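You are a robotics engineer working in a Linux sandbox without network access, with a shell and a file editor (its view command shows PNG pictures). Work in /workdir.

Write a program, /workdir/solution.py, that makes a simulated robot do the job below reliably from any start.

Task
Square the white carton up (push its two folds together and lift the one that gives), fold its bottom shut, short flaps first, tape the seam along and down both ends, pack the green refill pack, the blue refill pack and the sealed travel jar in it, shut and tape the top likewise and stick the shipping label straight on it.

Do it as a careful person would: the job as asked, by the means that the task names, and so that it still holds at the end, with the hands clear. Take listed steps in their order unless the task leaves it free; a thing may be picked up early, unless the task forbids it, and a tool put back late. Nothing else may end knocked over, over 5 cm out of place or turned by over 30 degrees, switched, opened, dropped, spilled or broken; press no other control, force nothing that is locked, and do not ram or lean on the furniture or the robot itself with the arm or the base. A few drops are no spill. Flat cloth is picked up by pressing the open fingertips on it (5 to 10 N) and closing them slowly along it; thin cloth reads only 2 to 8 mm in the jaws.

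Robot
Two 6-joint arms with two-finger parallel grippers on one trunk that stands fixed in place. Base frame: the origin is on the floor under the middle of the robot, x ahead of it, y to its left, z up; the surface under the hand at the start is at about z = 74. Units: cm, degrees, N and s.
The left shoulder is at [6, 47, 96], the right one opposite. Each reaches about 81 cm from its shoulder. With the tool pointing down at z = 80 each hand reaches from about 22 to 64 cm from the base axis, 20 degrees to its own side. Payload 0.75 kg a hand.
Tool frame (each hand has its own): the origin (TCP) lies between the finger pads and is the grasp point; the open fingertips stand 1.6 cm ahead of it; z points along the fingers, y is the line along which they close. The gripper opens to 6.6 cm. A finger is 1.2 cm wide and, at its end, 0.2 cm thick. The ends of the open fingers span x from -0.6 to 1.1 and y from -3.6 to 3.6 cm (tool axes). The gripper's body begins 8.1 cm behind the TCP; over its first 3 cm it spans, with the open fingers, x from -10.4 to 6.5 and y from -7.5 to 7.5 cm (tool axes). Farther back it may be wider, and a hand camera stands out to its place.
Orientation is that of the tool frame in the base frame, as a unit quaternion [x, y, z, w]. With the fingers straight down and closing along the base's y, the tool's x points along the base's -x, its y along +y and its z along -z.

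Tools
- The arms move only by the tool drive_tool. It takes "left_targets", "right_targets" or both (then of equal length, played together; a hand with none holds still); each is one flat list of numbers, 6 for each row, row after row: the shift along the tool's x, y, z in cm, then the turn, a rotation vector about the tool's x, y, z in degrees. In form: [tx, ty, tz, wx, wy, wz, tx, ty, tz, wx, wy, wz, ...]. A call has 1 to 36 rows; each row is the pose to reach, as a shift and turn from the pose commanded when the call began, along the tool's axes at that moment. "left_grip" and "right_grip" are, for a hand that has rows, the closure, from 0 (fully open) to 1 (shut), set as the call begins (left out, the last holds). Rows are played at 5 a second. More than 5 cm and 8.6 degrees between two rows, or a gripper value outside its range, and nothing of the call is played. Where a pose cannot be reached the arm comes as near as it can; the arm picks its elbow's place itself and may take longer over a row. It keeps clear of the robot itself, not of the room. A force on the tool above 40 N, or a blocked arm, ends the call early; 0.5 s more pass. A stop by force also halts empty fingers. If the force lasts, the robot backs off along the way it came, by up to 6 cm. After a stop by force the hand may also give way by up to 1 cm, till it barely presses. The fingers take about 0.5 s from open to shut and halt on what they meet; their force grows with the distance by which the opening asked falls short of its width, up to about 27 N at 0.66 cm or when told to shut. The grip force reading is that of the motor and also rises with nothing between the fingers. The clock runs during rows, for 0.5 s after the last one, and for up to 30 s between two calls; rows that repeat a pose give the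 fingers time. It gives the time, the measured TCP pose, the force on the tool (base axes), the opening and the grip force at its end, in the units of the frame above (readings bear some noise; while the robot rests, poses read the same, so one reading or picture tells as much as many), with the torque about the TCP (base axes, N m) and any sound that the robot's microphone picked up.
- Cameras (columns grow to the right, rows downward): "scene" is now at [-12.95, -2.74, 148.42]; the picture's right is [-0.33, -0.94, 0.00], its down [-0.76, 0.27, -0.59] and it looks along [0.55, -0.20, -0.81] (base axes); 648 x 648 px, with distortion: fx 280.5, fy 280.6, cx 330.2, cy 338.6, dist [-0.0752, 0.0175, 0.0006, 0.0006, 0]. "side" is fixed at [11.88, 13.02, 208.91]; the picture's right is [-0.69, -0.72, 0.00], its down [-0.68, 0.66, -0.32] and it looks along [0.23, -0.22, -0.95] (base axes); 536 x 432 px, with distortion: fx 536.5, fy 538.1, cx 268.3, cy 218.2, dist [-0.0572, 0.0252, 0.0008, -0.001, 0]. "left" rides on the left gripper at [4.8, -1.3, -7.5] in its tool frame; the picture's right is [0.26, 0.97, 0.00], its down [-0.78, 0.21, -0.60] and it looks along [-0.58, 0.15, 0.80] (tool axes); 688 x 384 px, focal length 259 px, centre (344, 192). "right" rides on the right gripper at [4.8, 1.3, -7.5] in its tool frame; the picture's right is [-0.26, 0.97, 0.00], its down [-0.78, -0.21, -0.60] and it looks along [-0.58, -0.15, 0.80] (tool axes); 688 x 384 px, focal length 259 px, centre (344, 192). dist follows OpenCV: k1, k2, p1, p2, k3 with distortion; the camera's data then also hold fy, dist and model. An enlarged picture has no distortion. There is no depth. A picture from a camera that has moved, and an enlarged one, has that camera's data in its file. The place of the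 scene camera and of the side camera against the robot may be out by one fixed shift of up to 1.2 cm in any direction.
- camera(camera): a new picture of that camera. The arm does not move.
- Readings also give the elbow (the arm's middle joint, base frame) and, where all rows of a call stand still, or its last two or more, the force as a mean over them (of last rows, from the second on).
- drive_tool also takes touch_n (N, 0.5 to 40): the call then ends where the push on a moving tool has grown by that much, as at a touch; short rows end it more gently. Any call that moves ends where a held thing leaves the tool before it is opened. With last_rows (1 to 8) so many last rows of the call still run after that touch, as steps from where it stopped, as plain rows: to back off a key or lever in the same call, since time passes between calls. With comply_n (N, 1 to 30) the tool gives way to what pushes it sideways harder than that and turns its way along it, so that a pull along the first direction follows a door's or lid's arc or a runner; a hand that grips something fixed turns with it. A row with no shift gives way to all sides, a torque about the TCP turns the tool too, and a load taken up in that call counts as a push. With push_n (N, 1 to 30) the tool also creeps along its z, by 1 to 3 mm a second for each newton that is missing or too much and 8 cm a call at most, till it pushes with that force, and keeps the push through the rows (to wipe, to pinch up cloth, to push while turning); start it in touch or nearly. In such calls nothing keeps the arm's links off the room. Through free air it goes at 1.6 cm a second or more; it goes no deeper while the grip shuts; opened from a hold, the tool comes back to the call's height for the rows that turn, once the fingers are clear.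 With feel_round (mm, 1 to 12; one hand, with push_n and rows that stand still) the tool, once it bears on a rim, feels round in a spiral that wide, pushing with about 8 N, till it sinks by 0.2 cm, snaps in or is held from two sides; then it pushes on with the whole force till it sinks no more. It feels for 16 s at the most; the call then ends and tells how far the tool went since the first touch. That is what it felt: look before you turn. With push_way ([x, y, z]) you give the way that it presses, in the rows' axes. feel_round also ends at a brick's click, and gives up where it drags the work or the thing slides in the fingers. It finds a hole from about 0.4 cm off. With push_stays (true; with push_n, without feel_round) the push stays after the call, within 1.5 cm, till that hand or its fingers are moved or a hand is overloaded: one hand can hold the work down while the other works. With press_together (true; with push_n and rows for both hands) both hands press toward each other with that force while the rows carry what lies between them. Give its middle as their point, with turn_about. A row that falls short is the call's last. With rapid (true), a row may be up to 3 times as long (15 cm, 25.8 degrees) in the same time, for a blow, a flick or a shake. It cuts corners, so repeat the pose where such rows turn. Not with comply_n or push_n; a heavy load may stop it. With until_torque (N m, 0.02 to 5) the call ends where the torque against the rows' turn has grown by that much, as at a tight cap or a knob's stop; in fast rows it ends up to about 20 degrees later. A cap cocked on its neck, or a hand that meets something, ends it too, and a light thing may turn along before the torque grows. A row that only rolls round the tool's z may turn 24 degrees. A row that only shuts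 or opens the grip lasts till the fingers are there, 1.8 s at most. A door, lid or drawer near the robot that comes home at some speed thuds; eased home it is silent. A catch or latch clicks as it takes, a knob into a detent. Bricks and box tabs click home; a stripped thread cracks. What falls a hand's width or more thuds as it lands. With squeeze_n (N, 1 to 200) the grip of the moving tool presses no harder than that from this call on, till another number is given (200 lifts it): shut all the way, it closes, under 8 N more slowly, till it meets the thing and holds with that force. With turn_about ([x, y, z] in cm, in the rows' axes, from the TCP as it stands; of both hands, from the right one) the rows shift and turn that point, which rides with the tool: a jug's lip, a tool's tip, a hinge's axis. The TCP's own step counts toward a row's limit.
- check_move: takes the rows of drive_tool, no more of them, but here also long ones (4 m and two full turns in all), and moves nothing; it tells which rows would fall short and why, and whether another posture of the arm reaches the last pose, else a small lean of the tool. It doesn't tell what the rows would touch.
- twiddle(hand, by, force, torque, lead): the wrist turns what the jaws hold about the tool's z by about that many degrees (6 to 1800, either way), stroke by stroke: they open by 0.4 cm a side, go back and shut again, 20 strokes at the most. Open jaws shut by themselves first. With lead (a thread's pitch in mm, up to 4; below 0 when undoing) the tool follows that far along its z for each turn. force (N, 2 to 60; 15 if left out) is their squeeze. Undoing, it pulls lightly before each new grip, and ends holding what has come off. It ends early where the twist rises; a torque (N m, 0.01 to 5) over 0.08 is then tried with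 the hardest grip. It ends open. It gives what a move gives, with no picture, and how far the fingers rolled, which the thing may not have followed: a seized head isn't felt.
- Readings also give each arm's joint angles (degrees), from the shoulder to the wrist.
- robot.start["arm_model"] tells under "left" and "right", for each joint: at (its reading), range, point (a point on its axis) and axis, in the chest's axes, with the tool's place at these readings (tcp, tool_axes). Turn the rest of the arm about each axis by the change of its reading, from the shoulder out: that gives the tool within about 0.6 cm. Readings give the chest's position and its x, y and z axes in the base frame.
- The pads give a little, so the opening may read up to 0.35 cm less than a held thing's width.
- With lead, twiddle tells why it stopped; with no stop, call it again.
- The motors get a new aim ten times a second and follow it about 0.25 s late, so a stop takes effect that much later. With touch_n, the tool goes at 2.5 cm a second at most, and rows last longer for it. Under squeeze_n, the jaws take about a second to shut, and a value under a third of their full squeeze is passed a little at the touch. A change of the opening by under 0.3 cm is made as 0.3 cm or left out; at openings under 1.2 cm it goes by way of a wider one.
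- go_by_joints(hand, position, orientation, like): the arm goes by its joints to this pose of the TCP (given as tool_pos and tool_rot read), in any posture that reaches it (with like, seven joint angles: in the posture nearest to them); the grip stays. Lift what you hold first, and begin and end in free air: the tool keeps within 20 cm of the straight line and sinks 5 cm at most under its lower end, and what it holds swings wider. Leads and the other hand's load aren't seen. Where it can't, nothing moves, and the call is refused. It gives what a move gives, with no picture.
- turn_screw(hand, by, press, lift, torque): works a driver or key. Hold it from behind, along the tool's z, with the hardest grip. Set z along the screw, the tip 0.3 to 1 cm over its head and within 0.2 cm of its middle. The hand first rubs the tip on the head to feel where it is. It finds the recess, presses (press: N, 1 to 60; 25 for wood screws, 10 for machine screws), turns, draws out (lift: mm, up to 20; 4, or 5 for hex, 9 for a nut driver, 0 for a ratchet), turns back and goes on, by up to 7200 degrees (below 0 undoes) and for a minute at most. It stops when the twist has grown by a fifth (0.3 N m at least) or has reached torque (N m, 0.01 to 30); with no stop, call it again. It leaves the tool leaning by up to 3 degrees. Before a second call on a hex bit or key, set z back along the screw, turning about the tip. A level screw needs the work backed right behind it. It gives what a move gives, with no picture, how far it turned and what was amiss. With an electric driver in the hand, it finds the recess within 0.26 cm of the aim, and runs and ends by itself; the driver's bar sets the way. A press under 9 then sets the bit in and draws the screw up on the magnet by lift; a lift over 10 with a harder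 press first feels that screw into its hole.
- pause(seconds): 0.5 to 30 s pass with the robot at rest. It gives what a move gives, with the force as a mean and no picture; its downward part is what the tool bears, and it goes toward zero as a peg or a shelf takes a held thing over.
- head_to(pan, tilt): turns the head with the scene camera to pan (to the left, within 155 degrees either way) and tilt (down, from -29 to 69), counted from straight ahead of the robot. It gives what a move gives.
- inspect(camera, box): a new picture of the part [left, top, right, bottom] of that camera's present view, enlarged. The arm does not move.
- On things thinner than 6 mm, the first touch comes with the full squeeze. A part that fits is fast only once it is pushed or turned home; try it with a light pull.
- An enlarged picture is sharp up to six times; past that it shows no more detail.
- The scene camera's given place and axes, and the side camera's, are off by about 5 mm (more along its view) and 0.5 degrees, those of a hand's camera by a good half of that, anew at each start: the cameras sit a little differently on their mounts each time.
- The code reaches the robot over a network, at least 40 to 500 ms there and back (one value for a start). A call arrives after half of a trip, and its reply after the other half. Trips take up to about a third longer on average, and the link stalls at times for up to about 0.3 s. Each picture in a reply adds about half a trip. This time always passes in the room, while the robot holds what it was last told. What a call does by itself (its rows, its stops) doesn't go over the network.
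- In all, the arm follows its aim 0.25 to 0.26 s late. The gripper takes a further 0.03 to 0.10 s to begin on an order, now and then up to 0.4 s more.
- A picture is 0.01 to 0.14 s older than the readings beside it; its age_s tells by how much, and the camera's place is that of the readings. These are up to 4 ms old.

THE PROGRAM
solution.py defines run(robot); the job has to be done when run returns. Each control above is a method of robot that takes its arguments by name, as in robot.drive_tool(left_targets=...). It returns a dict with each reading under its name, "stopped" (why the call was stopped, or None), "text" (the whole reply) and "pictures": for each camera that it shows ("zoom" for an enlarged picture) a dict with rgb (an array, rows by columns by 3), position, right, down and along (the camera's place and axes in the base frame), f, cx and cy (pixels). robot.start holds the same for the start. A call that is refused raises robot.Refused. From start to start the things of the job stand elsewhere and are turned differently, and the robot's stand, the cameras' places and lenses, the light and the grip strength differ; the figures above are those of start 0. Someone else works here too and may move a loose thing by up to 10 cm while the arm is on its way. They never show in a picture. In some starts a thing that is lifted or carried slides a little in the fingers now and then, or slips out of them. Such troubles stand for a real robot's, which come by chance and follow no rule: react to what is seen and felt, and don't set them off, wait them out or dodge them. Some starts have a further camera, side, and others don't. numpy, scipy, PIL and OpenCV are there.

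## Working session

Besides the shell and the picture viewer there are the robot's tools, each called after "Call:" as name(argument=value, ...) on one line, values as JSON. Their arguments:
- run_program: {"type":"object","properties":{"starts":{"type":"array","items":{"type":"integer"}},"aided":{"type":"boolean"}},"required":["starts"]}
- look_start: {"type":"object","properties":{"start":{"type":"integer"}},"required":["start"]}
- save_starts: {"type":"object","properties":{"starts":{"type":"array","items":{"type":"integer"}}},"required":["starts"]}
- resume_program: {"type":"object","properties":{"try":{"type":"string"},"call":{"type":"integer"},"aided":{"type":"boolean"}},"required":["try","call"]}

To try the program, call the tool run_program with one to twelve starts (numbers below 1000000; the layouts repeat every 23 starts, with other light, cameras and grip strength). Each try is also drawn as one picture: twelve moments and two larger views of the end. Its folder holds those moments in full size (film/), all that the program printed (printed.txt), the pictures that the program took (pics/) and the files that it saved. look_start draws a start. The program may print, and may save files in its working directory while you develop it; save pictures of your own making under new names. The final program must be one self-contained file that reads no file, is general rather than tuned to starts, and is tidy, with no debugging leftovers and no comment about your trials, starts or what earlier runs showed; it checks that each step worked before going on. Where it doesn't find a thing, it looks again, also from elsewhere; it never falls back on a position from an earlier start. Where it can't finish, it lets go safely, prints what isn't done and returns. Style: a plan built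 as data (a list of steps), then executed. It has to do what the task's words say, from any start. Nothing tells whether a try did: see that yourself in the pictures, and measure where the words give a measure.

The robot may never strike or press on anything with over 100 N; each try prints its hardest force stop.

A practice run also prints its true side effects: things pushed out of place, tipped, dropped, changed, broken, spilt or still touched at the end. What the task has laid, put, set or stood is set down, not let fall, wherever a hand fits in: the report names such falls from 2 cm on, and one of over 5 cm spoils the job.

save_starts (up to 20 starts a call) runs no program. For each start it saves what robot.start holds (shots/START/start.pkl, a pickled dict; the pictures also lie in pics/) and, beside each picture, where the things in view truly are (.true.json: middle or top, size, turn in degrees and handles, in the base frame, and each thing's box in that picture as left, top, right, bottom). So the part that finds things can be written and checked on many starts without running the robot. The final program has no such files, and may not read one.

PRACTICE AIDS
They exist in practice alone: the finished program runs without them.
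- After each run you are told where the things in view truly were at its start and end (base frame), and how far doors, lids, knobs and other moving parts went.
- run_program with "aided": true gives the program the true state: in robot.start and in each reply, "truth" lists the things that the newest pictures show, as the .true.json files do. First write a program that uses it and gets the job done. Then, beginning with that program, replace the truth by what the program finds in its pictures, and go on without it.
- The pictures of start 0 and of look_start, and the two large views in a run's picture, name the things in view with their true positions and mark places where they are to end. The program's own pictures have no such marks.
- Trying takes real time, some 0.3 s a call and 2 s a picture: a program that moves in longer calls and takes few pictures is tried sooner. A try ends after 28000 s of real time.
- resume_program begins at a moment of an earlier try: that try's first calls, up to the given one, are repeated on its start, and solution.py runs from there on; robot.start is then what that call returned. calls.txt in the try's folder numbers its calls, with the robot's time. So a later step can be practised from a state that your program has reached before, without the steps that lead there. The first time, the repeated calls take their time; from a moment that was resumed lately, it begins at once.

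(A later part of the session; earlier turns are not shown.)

```bash
cd /workdir; cat src/a_geo.py src/b_arm.py
```

```text
"""Square, shut, tape, pack and label a carton with two arms and the scene camera.

Lengths are in cm and angles in degrees; a pose is a 4 x 4 matrix in the base frame.
The job is the list PLAN at the end of this file.
"""
from itertools import product

import cv2
import numpy as np
from scipy.optimize import least_squares
from scipy.sparse.csgraph import dijkstra
from scipy.spatial.transform import Rotation

X, Y, Z = np.eye(3)
TABLE = 74.0


class Trouble(Exception):
    """A step did not come out as it should."""


# ---------------------------------------------------------------- geometry

def vec(*values):
    return np.array(values, float)


def unit(v):
    return np.asarray(v, float) / np.linalg.norm(v, axis=-1, keepdims=True)


def norm(v):
    return np.linalg.norm(v, axis=-1)


def cos(angle):
    return np.cos(np.radians(angle))


def sin(angle):
    return np.sin(np.radians(angle))


def atan(y, x):
    return np.degrees(np.arctan2(y, x))


def wrap(angle, period=360):
    return (angle + period / 2) % period - period / 2


def shift(*v):
    pose = np.eye(4)
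    pose[:3, 3] = np.ravel(v)
    return pose


def spin(axis, angle, at=None):
    """Turn about an axis through the point `at`; many angles give many poses."""
    x, y, z = unit(axis)
    cross = np.array([[0, -z, y, 0], [z, 0, -x, 0], [-y, x, 0, 0], [0, 0, 0, 0]])
    angle = np.asarray(angle, float)[..., None, None]
    pose = np.eye(4) + sin(angle) * cross + (1 - cos(angle)) * (cross @ cross)
    return pose if at is None else shift(at) @ pose @ shift(-np.asarray(at))


def screw(move, turn):
    """The pose with this shift and this rotation vector."""
    pose = np.eye(4) + np.zeros(np.shape(move)[:-1] + (1, 1))
    pose[..., :3, :3], pose[..., :3, 3] = Rotation.from_rotvec(turn, degrees=True).as_matrix(), move
    return pose


def frame(point, z, y):
    """The pose at `point` with this z axis and its y axis as near to `y` as can be."""
    pose, z = shift(point), unit(z)
    x = unit(np.cross(y, z))
    pose[:3, :3] = np.column_stack([x, np.cross(z, x), z])
    return pose


def level(x, y, z, yaw):
    return shift(x, y, z) @ spin(Z, yaw)


def spot(pose):
    return np.asarray(pose)[..., :3, 3]


def heading(pose):
    return atan(pose[1, 0], pose[0, 0])


def inverse(pose):
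    return np.linalg.inv(pose)


def carry(pose, points):
    return np.asarray(points, float) @ np.swapaxes(pose[..., :3, :3], -1, -2) + (
        spot(pose) if pose.ndim == 2 else spot(pose)[..., None, :])


def turn_of(pose):
    return Rotation.from_matrix(pose[..., :3, :3]).as_rotvec(degrees=True)


def between(a, b, share):
    return shift(share * (spot(b) - spot(a))) @ a @ screw(0 * Z, share * turn_of(inverse(a) @ b))


def strides(a, b, step, turn):
    """How many rows it takes from one pose to another."""
    return max(norm(spot(b) - spot(a)) / step, norm(turn_of(inverse(a) @ b)) / turn)


def corners(half):
    return np.array(list(product(*[(-h, h) for h in half])), float)


def box_gap(box, balls):
    """The gap between a box (pose, half sizes) and balls (x, y, z, radius)."""
    pose, half = box
    over = np.abs((balls[..., :3] - spot(pose)) @ pose[:3, :3]) - half
    return norm(np.maximum(over, 0)) + np.minimum(over.max(-1), 0) - balls[..., 3]


# ---------------------------------------------------------------- arms

UPPER, BEND, FORE, HAND = 30.594, 11.31, 30.0, 19.97
JOINT_LOW = vec(-175, -104, 2, -175, 8, -175)
JOINT_HIGH = vec(175, 70, 178, 175, 126, 175)
REACH = 59.0
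FLANGE = frame(HAND * X, X, Y)
TIP, OPEN = vec(0.35, 0, 1.6), 6.6
PLATFORM = (shift(-15, 0, 78), vec(30, 70, 5.3))
BODY = [PLATFORM, (shift(-15, 0, 115), vec(6, 6, 40))] + [(shift(6, y, 88), vec(6.5, 6.5, 10)) for y in (-47, 47)]
FINGER_BALLS = [(0.3, 0.2, 1.0, 0.6), (0, 0.5, -1.2, 1.3), (0, 1.0, -4.6, 2.6)]
BODY_BALLS = [(0, y, -8.9, 2.6) for y in (-5.5, -2, 2, 5.5)] + [
    (-0.4, 0, -12, 3), (-5, 0, -12.5, 1.8), (-8.2, 0, -12.4, 3.1), (0, 0, -16, 3.6), (0, 0, -20, 4)]


def tool(tip, z, y):
    """The pose with the middle of the fingertips at `tip`, pointing along z, closing along y."""
    return frame(tip, z, y) @ shift(-TIP)


def slanted(tip, swing, dip):
    """The hand pointing along y, swung toward x and dipped; its jaws are level, its big camera below."""
    return shift(tip) @ spin(Z, -swing) @ spin(X, -dip) @ tool(0 * Z, Y, X)


def rolled(way, angle):
    """The same way with the hand rolled about its fingertips."""
    return np.asarray(way) @ spin(Z, angle, TIP)


def either(way, swings=(0,)):
    """A way with both rolls of the hand, and swung about the upright through the fingertips."""
    ways = [[spin(Z, swing, carry(pose, TIP)) @ pose for pose in way] for swing in swings]
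    return np.array([rolled(way, roll) for way in ways for roll in (0, 180)])


class Arm:
    """One arm, always in the posture with the elbow up and the wrist bent forward."""

    def __init__(self, name):
        self.name = name
        self.side = 1 if name == 'left' else -1
        self.shoulder = vec(6, 47 * self.side, 96)
        self.zero = np.zeros(9)            # errors of the joint readings, then of the mount
        self.sag = np.zeros(6)             # by how much the joints stay off their command
        self.load = np.zeros((0, 4))       # balls around what the hand carries, in tool axes
        self.read = self.sent = None       # measured and commanded pose, as the motors have them
        self.gap, self.force, self.adrift = OPEN, 0 * Z, False

    def chain(self, q):
        """The elbow's place and the tool's pose at these joint angles."""
        q = np.moveaxis(q, -1, 0)
        elbow = shift(self.shoulder) @ spin(Z, q[0]) @ spin(Y, q[1] + BEND) @ shift(UPPER * Z)
        wrist = elbow @ spin(Y, q[2] - BEND - 90) @ shift(FORE * X)
        return spot(elbow), wrist @ spin(X, q[3]) @ spin(Y, q[4]) @ spin(X, q[5]) @ FLANGE

    def wrist(self, pose):
        return spot(pose) - HAND * pose[..., :3, 2] - self.shoulder

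    def joints(self, pose):
        pose = np.asarray(pose)
        x, y, z = np.moveaxis(self.wrist(pose), -1, 0)
        fold = (x * x + y * y + z * z - UPPER ** 2 - FORE ** 2) / (2 * UPPER * FORE)
        fold = np.degrees(np.arccos(np.clip(fold, -1, 1)))
        lift = atan(np.hypot(x, y), z) - atan(FORE * sin(fold), UPPER + FORE * cos(fold))
        m = spin(Y, 90 - lift - fold) @ spin(Z, -atan(y, x)) @ pose @ inverse(FLANGE)
        return np.stack([atan(y, x), lift - BEND, fold + BEND, atan(m[..., 1, 0], -m[..., 2, 0]),
                         np.degrees(np.arccos(np.clip(m[..., 0, 0], -1, 1))),
                         atan(m[..., 0, 1], m[..., 0, 2])], -1)

    def true(self, read, zero=None):
        zero = self.zero if zero is None else zero
        return shift(zero[6:]) @ self.chain(self.joints(read) + zero[:6])[1]

    def to_send(self, pose):
        return self.chain(self.joints(shift(-self.zero[6:]) @ pose) - self.zero[:6] - self.sag)[1]

    @property
    def pose(self):
        return self.true(self.read)

    @property
    def aim(self):
        return self.true(self.sent, self.zero + np.r_[self.sag, 0, 0, 0])

    @property
    def lag(self):
        """The shift that makes up for how far the hand trails its command."""
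        return shift(spot(self.aim) - spot(self.pose))

    def pushing(self, way, force):
        """The options of a move that keeps pushing this way."""
        return dict(push_n=force, push_way=(unit(way) @ self.aim[:3, :3]).tolist())

    def ease(self, poses):
        """How far inside its reach and joint limits (4 degrees to the cm) the arm is at each pose."""
        poses = np.asarray(poses)
        q = self.joints(poses)
        limits = np.minimum(q - JOINT_LOW, JOINT_HIGH - q).min(-1) / 4
        return np.minimum(limits, REACH - norm(self.wrist(poses)))

    def passes(self, a, b):
        """Whether the arm can go straight from one pose to the other."""
        poses = np.array([between(a, b, share) for share in np.linspace(0, 1, 12)])
        return self.ease(poses).min() > 0 and np.abs(np.diff(self.joints(poses), axis=0)).max() < 40

    def balls(self, poses, gap=None, loaded=True):
        """Balls around the fingers, the hand, its load and the forearm."""
        poses = np.asarray(poses)
        gap = self.gap if gap is None else gap
        own = np.array([(x, s * (y + gap / 2), z, r) for x, y, z, r in FINGER_BALLS for s in (-1, 1)]
                       + BODY_BALLS + [(5.1, -1.3 * self.side, -7.6, 1.6)] + list(self.load) * loaded)
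        hand = carry(poses, own[:, :3])
        wrist = (self.wrist(poses) + self.shoulder)[..., None, :]
        elbow = self.chain(self.joints(poses))[0][..., None, :]
        places = np.concatenate([hand, wrist + (elbow - wrist) * np.linspace(0.2, 1, 5)[:, None]], -2)
        radii = np.broadcast_to(np.r_[own[:, 3], [4.0] * 5][:, None], places.shape[:-1] + (1,))
        return np.concatenate([places, radii], -1)


def ball_gap(these, those):
    """The least gap between two sets of balls."""
    apart = norm(these[..., :, None, :3] - those[..., None, :, :3])
    return (apart - these[..., :, None, 3] - those[..., None, :, 3]).min((-1, -2))


class Driver:
    """Moves the two arms along lines, and through free air around the things on the table."""

    def __init__(self, robot):
        self.robot = robot
        self.left, self.right = self.arms = Arm('left'), Arm('right')
        self.blocks = {}                   # name -> boxes that the arms keep clear of
        self.heard = ''
        self.note(robot.start)
        for arm in self.arms:
            arm.sent, arm.adrift = arm.read, True

    def other(self, arm):
        return self.right if arm is self.left else self.left

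    def note(self, reply):
        self.reply = reply
        self.heard += ' '.join(line for line in reply.get('text', '').split('\n') if 'heard' in line)
        for arm in self.arms:
            arm.read = shift(reply[arm.name + '_tool_pos'])
            arm.read[:3, :3] = Rotation.from_quat(reply[arm.name + '_tool_rot']).as_matrix()
            arm.gap = reply[arm.name + '_width']
            arm.force = np.array(reply[arm.name + '_contact_force'])

    def play(self, paths, gaps=None, **options):
        """Play rows of poses, {arm: poses}; tells whether they all ran."""
        count = max(map(len, paths.values()))
        for arm, path in paths.items():
            if arm.ease(path).min() < -1.2:
                raise Trouble(f'the {arm.name} arm cannot reach far enough')
        paths = {arm: arm.to_send(np.array(list(path) + [path[-1]] * (count - len(path))))
                 for arm, path in paths.items()}
        for arm, gap in (gaps or {}).items():
            options[arm.name + '_grip'] = float(np.clip(1 - gap / OPEN, 0, 1))
        for first in range(0, count, 36):
            for arm, path in paths.items():
                rows = inverse(arm.sent) @ path[first:first + 36]
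                options[arm.name + '_targets'] = np.hstack([spot(rows), turn_of(rows)]).ravel().tolist()
            self.note(self.robot.drive_tool(**options))
            short = bool(self.reply['stopped']) or 'out of reach' in self.reply['text']
            for arm, path in paths.items():
                arm.sent = arm.chain(arm.joints(arm.read) - arm.sag)[1] if short else path[first:first + 36][-1]
                if 'push_n' in options and not short:
                    way = arm.sent[:3, :3] @ options.get('push_way', Z)
                    crept = shift(way * (0.4 - spot(arm.lag) @ way))
                    arm.sent, paths[arm] = crept @ arm.sent, crept @ path
                arm.adrift |= short or 'push_n' in options
            if short:
                return False
        return True

    def lines(self, ways, gaps=None, step=2.0, turn=6.0, rest=1, **options):
        """Move in straight lines through the poses of {arm: poses}, both arms in step."""
        ways = {arm: [arm.aim] + list(np.reshape(way, (-1, 4, 4))) for arm, way in ways.items()}
        paths = {arm: [] for arm in ways}
        for i in range(1, min(map(len, ways.values()))):
            count = 1 + int(max(strides(way[i - 1], way[i], step, turn) for way in ways.values()))
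            for arm, way in ways.items():
                paths[arm] += [between(way[i - 1], way[i], (k + 1) / count) for k in range(count)]
        return self.play({arm: path + path[-1:] * rest for arm, path in paths.items()}, gaps, **options)

    def line(self, arm, way, gap=None, **options):
        return self.lines({arm: way}, None if gap is None else {arm: gap}, **options)

    def nudge(self, arm, move, **options):
        return self.line(arm, shift(move) @ arm.aim, **options)

    def grip(self, arm, gap, squeeze=200):
        self.line(arm, arm.aim, gap, rest=3 if squeeze == 200 else 6, squeeze_n=squeeze)
        return arm.gap

    def settle(self, arm, goal, within=0.2, axes=(1, 1, 1), **options):
        """Take up the sag and the lag of the soft joints."""
        for _ in range(3):
            miss = (spot(goal) - spot(arm.pose)) * axes
            if norm(miss) < within or norm(miss) > 4.5:
                break
            self.nudge(arm, miss, **options)

    def boxes(self, skip):
        return [box for name, boxes in self.blocks.items() if name not in skip for box in boxes]

    def room(self, arm, poses, skip=(), gap=None, at_work=False):
        """The least gap between the arm, at each pose, and what it must not touch.

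        At work the fingers may touch the table, the hand may come close to it, and the other arm is left out.
        """
        balls = arm.balls(poses, gap)
        gaps = [box_gap(box, balls).min(-1) - 1.5 for box in BODY]
        gaps += [box_gap(box, balls).min(-1) for box in self.boxes(skip)]
        gaps.append(((balls[..., 2] - balls[..., 3])[..., 6 * at_work:].min(-1) - TABLE) * (40 if at_work else 1))
        if not at_work:
            gaps.append(ball_gap(balls, self.other(arm).balls(self.other(arm).pose)) - 1)
        return np.min(gaps, 0)

    def merit(self, arm, ways, skip=(), gap=OPEN):
        """The margin that the arm has all along each way of key poses."""
        ways = np.asarray(ways)
        merit = arm.ease(ways).min(-1)
        if ways.shape[-3] > 1:
            merit = np.where(np.abs(np.diff(arm.joints(ways), axis=-2)).max((-1, -2)) > 150, -20.0, merit)
        merit, hopeful = np.array(merit), merit > -3
        merit[hopeful] = np.minimum(merit[hopeful], self.room(arm, ways[hopeful], skip, gap, True).min(-1))
        return merit

    def choose(self, arm, ways, skip=(), gap=OPEN):
        """The best of several ways to do one thing; of nearly equal ones, the first."""
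        merit = np.minimum(self.merit(arm, ways, skip, gap), 4)
        return np.asarray(ways)[np.argmax(merit > merit.max() - 0.5)]

    def route(self, arm, goal, gap, upright, margin, count):
        """Poses that lead clear of everything to the goal: the shortest way through a road map, or None."""
        rng = np.random.default_rng(0)
        ends = np.array([arm.aim, goal])
        near = np.minimum(self.room(arm, ends, gap=gap) - 0.3, margin)
        slope, limits = margin / 6, np.minimum(arm.ease(ends).min() - 0.2, -1)

        def leg(a, b):
            share = np.linspace(0, 1, 3 + int(np.abs(q[a] - q[b]).max() / 2.5))
            if upright:
                return np.array([between(nodes[a], nodes[b], s) for s in share])
            return arm.chain(q[a] + np.outer(share, q[b] - q[a]))[1]

        def free(poses):
            needs = [n + slope * (norm(spot(poses) - spot(end)) + norm(turn_of(inverse(end) @ poses)) / 8)
                     for n, end in zip(near, ends)]
            return (self.room(arm, poses, gap=gap) >= np.minimum(np.minimum(*needs), margin)) & (arm.ease(poses) > limits)

        nodes = list(ends) + [shift(0, 0, up) @ end @ shift(0, 0, -back) for end in ends
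                              for up in (0, 5, 10, 16, 24) for back in (0, 6, 12) if up or back]
        nodes += [shift(rng.normal((-3, 4 * arm.side, 12), 9)) @ between(*ends, rng.random())
                  for _ in range(count)]
        nodes += [shift(rng.normal((0, 0, 1), 1) * reach) @ end @ screw(0 * Z, rng.normal(0, 0.3 if upright else 3, 3) * reach)
                  for end in ends for reach in np.linspace(1, 12, count // 3)]
        nodes = np.array(nodes)
        nodes = nodes[free(nodes) | (np.arange(len(nodes)) < 2)]
        q = arm.joints(nodes)
        cost = 2 + norm(spot(nodes)[:, None] - spot(nodes)) + 0.15 * norm(q[:, None] - q)
        legs = {}
        for _ in range(4 * count):
            before = dijkstra(cost, indices=0, return_predecessors=True)[1]
            if before[1] < 0:
                break
            way = [1]
            while way[0]:
                way.insert(0, before[way[0]])
            for a, b in zip(way, way[1:]):
                if (a, b) not in legs:
                    legs[a, b] = poses = leg(a, b)
                    if not free(poses).all() or np.abs(np.diff(arm.joints(poses), axis=0)).max() > 40:
                        cost[a, b] = cost[b, a] = 0
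                        break
            else:
                return np.concatenate([legs[pair] for pair in zip(way, way[1:])])
        return None

    def travel(self, arm, goal, gap=None, upright=False, step=4.0, turn=7.5):
        """Go through free air; `upright` keeps a load from being tipped on the way."""
        if arm.ease(goal) < -1:
            raise Trouble(f'the {arm.name} arm cannot reach far enough')
        for margin, count in (2.5, 90), (1.3, 150), (0.4, 240):
            poses = self.route(arm, goal, max(arm.gap, gap or 0), upright, margin, count)
            if poses is not None:
                break
        else:
            raise Trouble(f'no free way for the {arm.name} arm')
        length = np.r_[0, np.cumsum([strides(a, b, step, turn) + 1e-6 for a, b in zip(poses, poses[1:])])]
        marks = np.interp(np.linspace(0, length[-1], 2 + int(length[-1]))[1:], length, np.arange(len(poses)))
        path = [between(poses[int(m)], poses[min(int(m) + 1, len(poses) - 1)], m % 1) for m in marks]
        if not self.play({arm: path + path[-1:]}, None if gap is None else {arm: gap}):
            raise Trouble(f'the {arm.name} arm was stopped on its way')
        if arm.adrift:
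            self.note(self.robot.go_by_joints(
                hand=arm.name, position=spot(arm.sent).tolist(), like=self.reply[arm.name + '_joint angles'],
                orientation=Rotation.from_matrix(arm.sent[:3, :3]).as_quat().tolist()))
            arm.adrift = False

    def park(self, arm, gap=None):
        self.travel(arm, frame((22, 52 if arm is self.left else -70, 108), -Z, Y), gap)
```

```bash
cd /workdir; cat src/c_eye.py src/d_fit.py
```

```text
# ---------------------------------------------------------------- the scene camera

FINGER_END = np.array([*product((-0.17, 0.85), (0, 0.15), [1.6]), *product((-1.25, 1.4), (0.28, 1.5), [-1.4])])


class View:
    """One enlarged picture, with the camera's place corrected by `fix`."""

    def __init__(self, picture, fix):
        self.picture = picture
        self.rgb = np.asarray(picture['rgb'], np.float32)
        self.grey = self.rgb.mean(2)
        self.focal = vec(picture['f'], picture.get('fy', picture['f']))
        self.centre = vec(picture['cx'], picture['cy'])
        self.mend(fix)

    def mend(self, fix):
        given = np.column_stack([self.picture[axis] for axis in ('right', 'down', 'along')])
        self.axes = screw(0 * Z, fix[3:])[:3, :3] @ given
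        self.eye = self.picture['position'] + fix[:3]

    def pixel(self, points):
        local = (np.asarray(points) - self.eye) @ self.axes
        return local[..., :2] / local[..., 2:] * self.focal + self.centre

    def scale(self, point):
        """Pixels to the cm at this point."""
        return self.focal[0] / ((point - self.eye) @ self.axes[:, 2])

    def ground(self, pixels, z):
        """Where these pixels lie on the level plane at height z."""
        flat = (np.asarray(pixels) - self.centre) / self.focal
        rays = np.concatenate([flat, np.ones_like(flat[..., :1])], -1) @ self.axes.T
        return self.eye + rays * (z - self.eye[2]) / rays[..., 2:]

    def at(self, pixels, image=None):
        """The picture's values at these pixels; NaN outside it."""
        image = self.rgb if image is None else image
        flat = np.asarray(pixels, np.float32).reshape(-1, 2)
        grid = np.resize(flat, (len(flat) // 512 + 1, 512, 2))
        values = cv2.remap(image, grid, None, cv2.INTER_LINEAR, borderValue=(np.nan,) * 4)
        return values.reshape(-1, *image.shape[2:])[:len(flat)].reshape(np.shape(pixels)[:-1] + image.shape[2:])

    def hidden(self, points, balls):
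        """Whether balls stand between the camera and each point."""
        rays, middles = np.asarray(points) - self.eye, balls[:, :3] - self.eye
        along = unit(rays) @ middles.T
        aside = (middles ** 2).sum(1) - along ** 2
        return ((aside < balls[:, 3] ** 2) & (along < norm(rays)[..., None] + balls[:, 3])).any(-1)


class Eye:
    def __init__(self, robot):
        self.robot = robot
        self.fix = np.zeros(6)
        robot.head_to(pan=-10, tilt=50)
        self.whole = View(robot.camera(camera='scene')['pictures']['scene'], self.fix)

    def look(self, point, half):
        """An enlarged picture that spans `half` to each side of the point."""
        size = vec(*self.whole.grey.shape[::-1])
        radius = np.clip(half * self.whole.scale(point), size.min() / 12, size.min() / 2)
        middle = np.clip(self.whole.pixel(point), radius, size - radius)
        box = [int(v) for v in (*(middle - radius), *(middle + radius))]
        return View(self.robot.inspect(camera='scene', box=box)['pictures']['zoom'], self.fix)

    def look_from(self, arm):
        """A picture from the camera on this hand."""
        picture = self.robot.camera(camera=arm.name)['pictures'][arm.name]
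        error = arm.pose @ inverse(arm.read)
        return View(picture, np.r_[carry(error, picture['position']) - picture['position'], turn_of(error)])

    def mend(self, fix):
        self.fix = fix
        self.whole.mend(fix)


def finger_end(pose, gap, side):
    return carry(pose, (FINGER_END + gap / 2 * Y) * vec(1, side, 1))


def find_finger(view, end, radius):
    """The pixel of a fingertip, by the dark wedge of the finger's end; None where it isn't clear."""
    wedge = view.pixel(end)
    tip, root, scale = wedge[:4].mean(0), wedge[4:].mean(0), view.scale(end[0])
    half = int(3.6 * scale)
    inside = np.zeros((2 * half + 1,) * 2, np.uint8)
    cv2.fillConvexPoly(inside, cv2.convexHull(np.int32((wedge - tip + half) * 16)), 1, shift=4)
    depth = cv2.distanceTransform(inside, cv2.DIST_L2, 5) - cv2.distanceTransform(1 - inside, cv2.DIST_L2, 5)
    grid = np.dstack(np.meshgrid(*[np.arange(-half, half + 1)] * 2))
    band = (np.abs(depth) < 0.3 * scale) & (grid @ (root - tip) < 0.7 * norm(root - tip) ** 2)
    dark, light = band & (depth > 0), band & (depth < 0)
    kernel = np.float32(light / light.sum() - dark / dark.sum())
    bright = np.percentile(view.grey, 85)
    match = cv2.filter2D(np.clip((view.grey / bright - 0.4) / 0.2, 0, 1), -1, kernel)
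    rows, columns = np.indices(match.shape)
    match[np.hypot(columns - tip[0], rows - tip[1]) > radius * scale] = 0
    top = np.maximum(match - match.max() + 0.03, 0)
    if match.max() < 0.7:
        return None
    return vec((top * columns).sum(), (top * rows).sum()) / top.sum()


class Calibration:
    """Finds the camera's true place and the joints' zero errors from sightings of the fingertips."""

    DOUBT = np.r_[[0.9] * 3, [0.4] * 3, np.tile([0.7, 0.35, 0.35, 2.5, 2, 3.5, 0.25, 0.25, 0.2], 2)]

    def __init__(self, driver, eye):
        self.driver, self.eye = driver, eye
        self.errors = np.zeros(24)
        self.sightings, self.touches = [], []

    @staticmethod
    def zero(errors, arm):
        return errors[6:15] if arm.side > 0 else errors[15:]

    def tips(self, errors, view, arm, reads, gap):
        view.mend(errors[:6])
        ends = [finger_end(np.eye(4), gap, side)[:4].mean(0) for side in (-1, 1)]
        return view.pixel(carry(arm.true(reads, self.zero(errors, arm)), ends))

    def misses(self, errors):
        return np.array([(self.tips(errors, view, arm, read, gap)[k] - pixel) / view.scale(spot(read))
                         for view, arm, read, gap, k, pixel in self.sightings])

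    def solve(self):
        def residuals(errors):
            miss = self.misses(errors).ravel() / 0.07
            heights = [carry(arm.true(read, self.zero(errors, arm)), TIP)[2] - TABLE for arm, read in self.touches]
            return np.r_[miss / (1 + (miss / 2.5) ** 2) ** 0.25, np.array(heights) / 0.08, errors / self.DOUBT]
        self.errors = least_squares(residuals, self.errors, diff_step=1e-4, x_scale=self.DOUBT).x
        self.eye.mend(self.errors[:6])
        for arm in self.driver.arms:
            arm.zero = self.zero(self.errors, arm)

    def poses(self, arm, backdrop, count):
        """Poses that show both fingertips before a light ground and tell the most."""
        rng, poses = np.random.default_rng(1), []
        light = cv2.erode(cv2.medianBlur(backdrop.grey, 5), np.ones((13, 13)))
        for _ in range(1500):
            tip = rng.uniform((22, -15, 86), (52, 35, 106)) if arm.side > 0 else rng.uniform((22, -55, 86), (52, 5, 108))
            pose = shift(tip) @ spin(Z, rng.uniform(-130, 40) * arm.side) @ spin(Y, rng.uniform(100, 200))
            poses.append(pose @ spin(Z, rng.uniform(0, 360)) @ shift(-TIP))
        poses = np.array(poses)
        poses = poses[(arm.ease(poses) > 2) & (self.driver.room(arm, poses, gap=OPEN) > 2.5)]
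        good = []
        for pose, balls in zip(poses, arm.balls(poses, OPEN)):
            tips = carry(pose, [(0, -3.3, 0.8), (0, 3.3, 0.8)])
            sight = np.abs(unit(tips[0] - backdrop.eye) @ pose[:3, :3])
            good.append(sight[2] < 0.65 and sight[1] < 0.75
                        and not backdrop.hidden(tips, balls[6:] + vec(0, 0, 0, 2)).any()
                        and (backdrop.at(backdrop.pixel(tips), light) > 0.55 * np.percentile(light, 85)).all())
        poses = poses[np.array(good)]
        base = self.tips(0 * self.DOUBT, backdrop, arm, poses, OPEN)
        slopes = np.stack([self.tips(0.1 * step, backdrop, arm, poses, OPEN) - base
                           for step in np.diag(self.DOUBT)], -1).reshape(len(poses), 4, -1)
        slopes = slopes / (0.1 * 0.07 * backdrop.scale(spot(poses))[:, None, None])
        known, chosen = np.eye(24), []
        for _ in range(count):
            gains = np.linalg.slogdet(np.eye(4) + slopes @ np.linalg.inv(known) @ slopes.transpose(0, 2, 1))[1]
            gains[chosen] = -1
            chosen.append(gains.argmax())
            known += slopes[chosen[-1]].T @ slopes[chosen[-1]]
        return sorted(poses[chosen], key=lambda pose: arm.joints(pose)[5])

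    def sight(self, arm):
        view = self.eye.look(spot(arm.pose), 13)
        for k, side in enumerate((-1, 1)):
            pixel = find_finger(view, finger_end(arm.pose, arm.gap, side), 2.5)
            if pixel is not None:
                self.sightings.append((view, arm, arm.read, arm.gap, k, pixel))


# ---------------------------------------------------------------- fitting models to a picture
# A model is an array of probes (x, y, z, tangent x, y, z, kind, weight). Each says what should show at
# its place: an edge along the tangent, or a colour.

EDGE, BUSY, GREEN, BLUE, YELLOW, TAN, DARK, LIGHT, MASKED = 0, *range(8, 16)
BLURS = (1.0, 0.35, 0.11)


def probes(points, kind, weight=1.0, tangents=0.0):
    rows = np.zeros(np.shape(points)[:-1] + (8,))
    rows[..., :3], rows[..., 3:6], rows[..., 6], rows[..., 7] = points, tangents, kind, weight
    return rows


def stroke(a, b, count, weight=1.0):
    a, b = np.asarray(a, float)[..., None, :], np.asarray(b, float)[..., None, :]
    return probes(a + (b - a) * ((np.arange(count) + 0.5) / count)[:, None], EDGE, weight, unit(b - a))


def outline(points, weight=1.0):
    points = np.asarray(points, float)
    return np.concatenate([stroke(a, b, 1 + int(norm(b - a) / 0.8), weight)
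                           for a, b in zip(points, np.roll(points, -1, 0))])


def ring(x, y, z, radius, kind, weight=1.0, arc=(0, 360)):
    angles = np.linspace(*arc, 4 + int(radius * abs(arc[1] - arc[0]) / 50), endpoint=False)
    spokes = np.stack([cos(angles), sin(angles), 0 * angles], -1)
    return probes(vec(x, y, z) + radius * spokes, kind, weight, np.cross(Z, spokes))


def patch(xs, ys, z, kind, weight=1.0):
    return probes(np.array(list(product(xs, ys, [z])), float), kind, weight)


def rectangle(x, y, z):
    return [(x, y, z), (-x, y, z), (-x, -y, z), (x, -y, z)]


def posed(poses, model):
    """The model's probes at each of these poses."""
    moved = carry(poses, model[..., :3])
    return np.concatenate([moved, model[..., 3:6] @ np.swapaxes(poses[..., :3, :3], -1, -2),
                           np.broadcast_to(model[..., 6:], moved.shape[:-1] + (2,))], -1)


def levels(params, z):
    """Level poses at height z from rows that begin with x, y and yaw."""
    poses = spin(Z, params[..., 2])
    poses[..., :2, 3], poses[..., 2, 3] = params[..., :2], z
    return poses


class Features:
    """Maps of a picture's edges and colours, without the arms, at three degrees of blur."""

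    def __init__(self, view, point, balls, white):
        self.view, scale = view, view.scale(point)
        rgb = cv2.GaussianBlur(view.rgb, (0, 0), 1.0)
        hue, colour, value = cv2.split(cv2.cvtColor(np.float32(rgb / white), cv2.COLOR_RGB2HSV))
        arms = np.zeros(value.shape, np.uint8)
        for ball in balls[(balls[:, :3] - view.eye) @ view.axes[:, 2] > balls[:, 3] + 1]:
            cv2.circle(arms, np.int32(view.pixel(ball[:3])).tolist(), int((ball[3] + 1.2) * view.scale(ball[:3])), 1, -1)
        arms = cv2.dilate(arms & (value < 0.55) & (colour < 0.35), np.ones((7, 7), np.uint8))

        def tinted(low, high, least):
            return (hue > low) & (hue < high) & (colour > least) & (value > 0.15)

        edges = self.edges(rgb) * (1 - arms)
        colours = np.float32([tinted(80, 165, 0.3), tinted(190, 240, 0.33), tinted(38, 62, 0.45), tinted(8, 38, 0.38),
                              value < 0.6, (value > 0.85) & (colour < 0.2)]) * (1 - arms)
        self.maps = []
        for blur in BLURS:
            sigma = max(blur * scale, 1.0)
            maps = [self.blurred(edge, sigma) * sigma * 2.5 for edge in (*edges, edges.max(0))]
            maps += [self.blurred(layer, sigma * 0.6) for layer in (*colours, np.float32(arms))]
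            maps = np.uint8(np.clip(maps, 0, 1) * 255)
            maps[:, [0, -1]] = maps[:, :, [0, -1]] = 0
            maps[MASKED, [0, -1]] = maps[MASKED, :, [0, -1]] = 255
            self.maps.append(maps)

    @staticmethod
    def blurred(image, sigma):
        if sigma < 3:
            return cv2.GaussianBlur(image, (0, 0), sigma)
        small = cv2.resize(image, None, fx=1 / 3, fy=1 / 3, interpolation=cv2.INTER_AREA)
        return cv2.resize(cv2.GaussianBlur(small, (0, 0), sigma / 3), image.shape[::-1])

    @staticmethod
    def edges(rgb):
        """Thin edges, sorted into eight directions."""
        mix = np.float32([[0.33, 0.34, 0.33], [0.25, 0, -0.25], [-0.15, 0.3, -0.15]])
        logs = np.log(rgb + 25) @ mix.T
        across, down = cv2.Sobel(logs, -1, 1, 0) / 8, cv2.Sobel(logs, -1, 0, 1) / 8
        strongest = np.hypot(across, down).argmax(2)[..., None]
        across, down = (np.take_along_axis(slope, strongest, 2)[..., 0] for slope in (across, down))
        strength = np.hypot(across, down) + 1e-9
        rows, columns = np.indices(strength.shape, np.float32)
        crest = np.all([strength >= cv2.remap(strength, columns + k * across / strength, rows + k * down / strength,
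                                              cv2.INTER_LINEAR) for k in (-1, 1)], 0)
        weight = crest * np.clip((strength / np.median(strength) - 2) / 3, 0, 1)
        angle = atan(across, -down)
        return np.float32([weight * np.maximum(cos(2 * (angle - 22.5 * k)), 0) ** 3 for k in range(8)])

    def values(self, model, blur=2, kind=None):
        pixels = self.view.pixel(model[..., :3])
        if kind is None:
            way = self.view.pixel(model[..., :3] + 0.2 * model[..., 3:6]) - pixels
            kind = np.where(model[..., 6] == EDGE, np.rint(atan(way[..., 1], way[..., 0]) / 22.5) % 8, model[..., 6])
        maps = self.maps[blur]
        pixels = np.clip(np.rint(pixels), 0, vec(*maps.shape[:0:-1]) - 1).astype(int)
        return maps[np.asarray(kind, int), pixels[..., 1], pixels[..., 0]] / 255

    def score(self, model, blur):
        return (self.values(model, blur) * model[..., 7]).sum(-1)

    def quality(self, model):
        """The share of the model that the picture bears out, of all that the arms leave in view."""
        weight = np.maximum(model[:, 7], 0)
        return self.score(model, 2) / max(weight @ (1 - self.values(model, 2, MASKED)), 0.4 * weight.sum())

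    def fit(self, model, start, spread, steps):
        """The parameters, within start +- spread, at which model(parameters) fits best.

        `steps` are the changes that move the model by about 1 cm; the first three are searched together.
        """
        rng = np.random.default_rng(0)
        start, spread, steps = (np.asarray(v, float) for v in (start, spread, steps))

        def ranked(cloud, blur):
            cloud = np.clip(cloud, start - spread, start + spread)
            scores = np.concatenate([self.score(model(part), blur) for part in np.array_split(cloud, 1 + len(cloud) // 800)])
            return cloud[np.argsort(-scores)]

        def refined(best, stages):
            for blur, width in stages:
                if width > 0.3:
                    for k in range(3, len(start)):
                        scan = np.linspace(-1, 1, 3 + int(8 * spread[k] / steps[k])) * spread[k] + start[k] - best[k]
                        best = ranked(best + np.outer(scan, np.eye(len(start))[k]), blur)[0]
                jumps = rng.normal(size=(120, len(start))) * (rng.random((120, len(start))) < max(0.5, 2.5 / len(start)))
                best = ranked(best + jumps * steps * width * (np.arange(120) > 0)[:, None], blur)[0]
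            return best

        count = int(np.clip(np.prod(1 + 1.5 * spread[:3] / steps[:3]), 100, 30000))
        cloud = start + spread * rng.uniform(-1, 1, (count, len(start))) * (np.arange(len(start)) < 3)
        cloud, seeds = ranked(cloud, 0), [start]
        while len(seeds) < 7 and len(cloud):
            seeds.append(cloud[0])
            cloud = cloud[norm((cloud - cloud[0]) / steps) > 2.5]
        rough = [refined(seed, ((0, 0.6), (1, 0.5), (1, 0.25), (2, 0.15))) for seed in seeds]
        return refined(ranked(np.array(rough), 2)[0], ((1, 0.31), (2, 0.15), (2, 0.08), (2, 0.05)))
```

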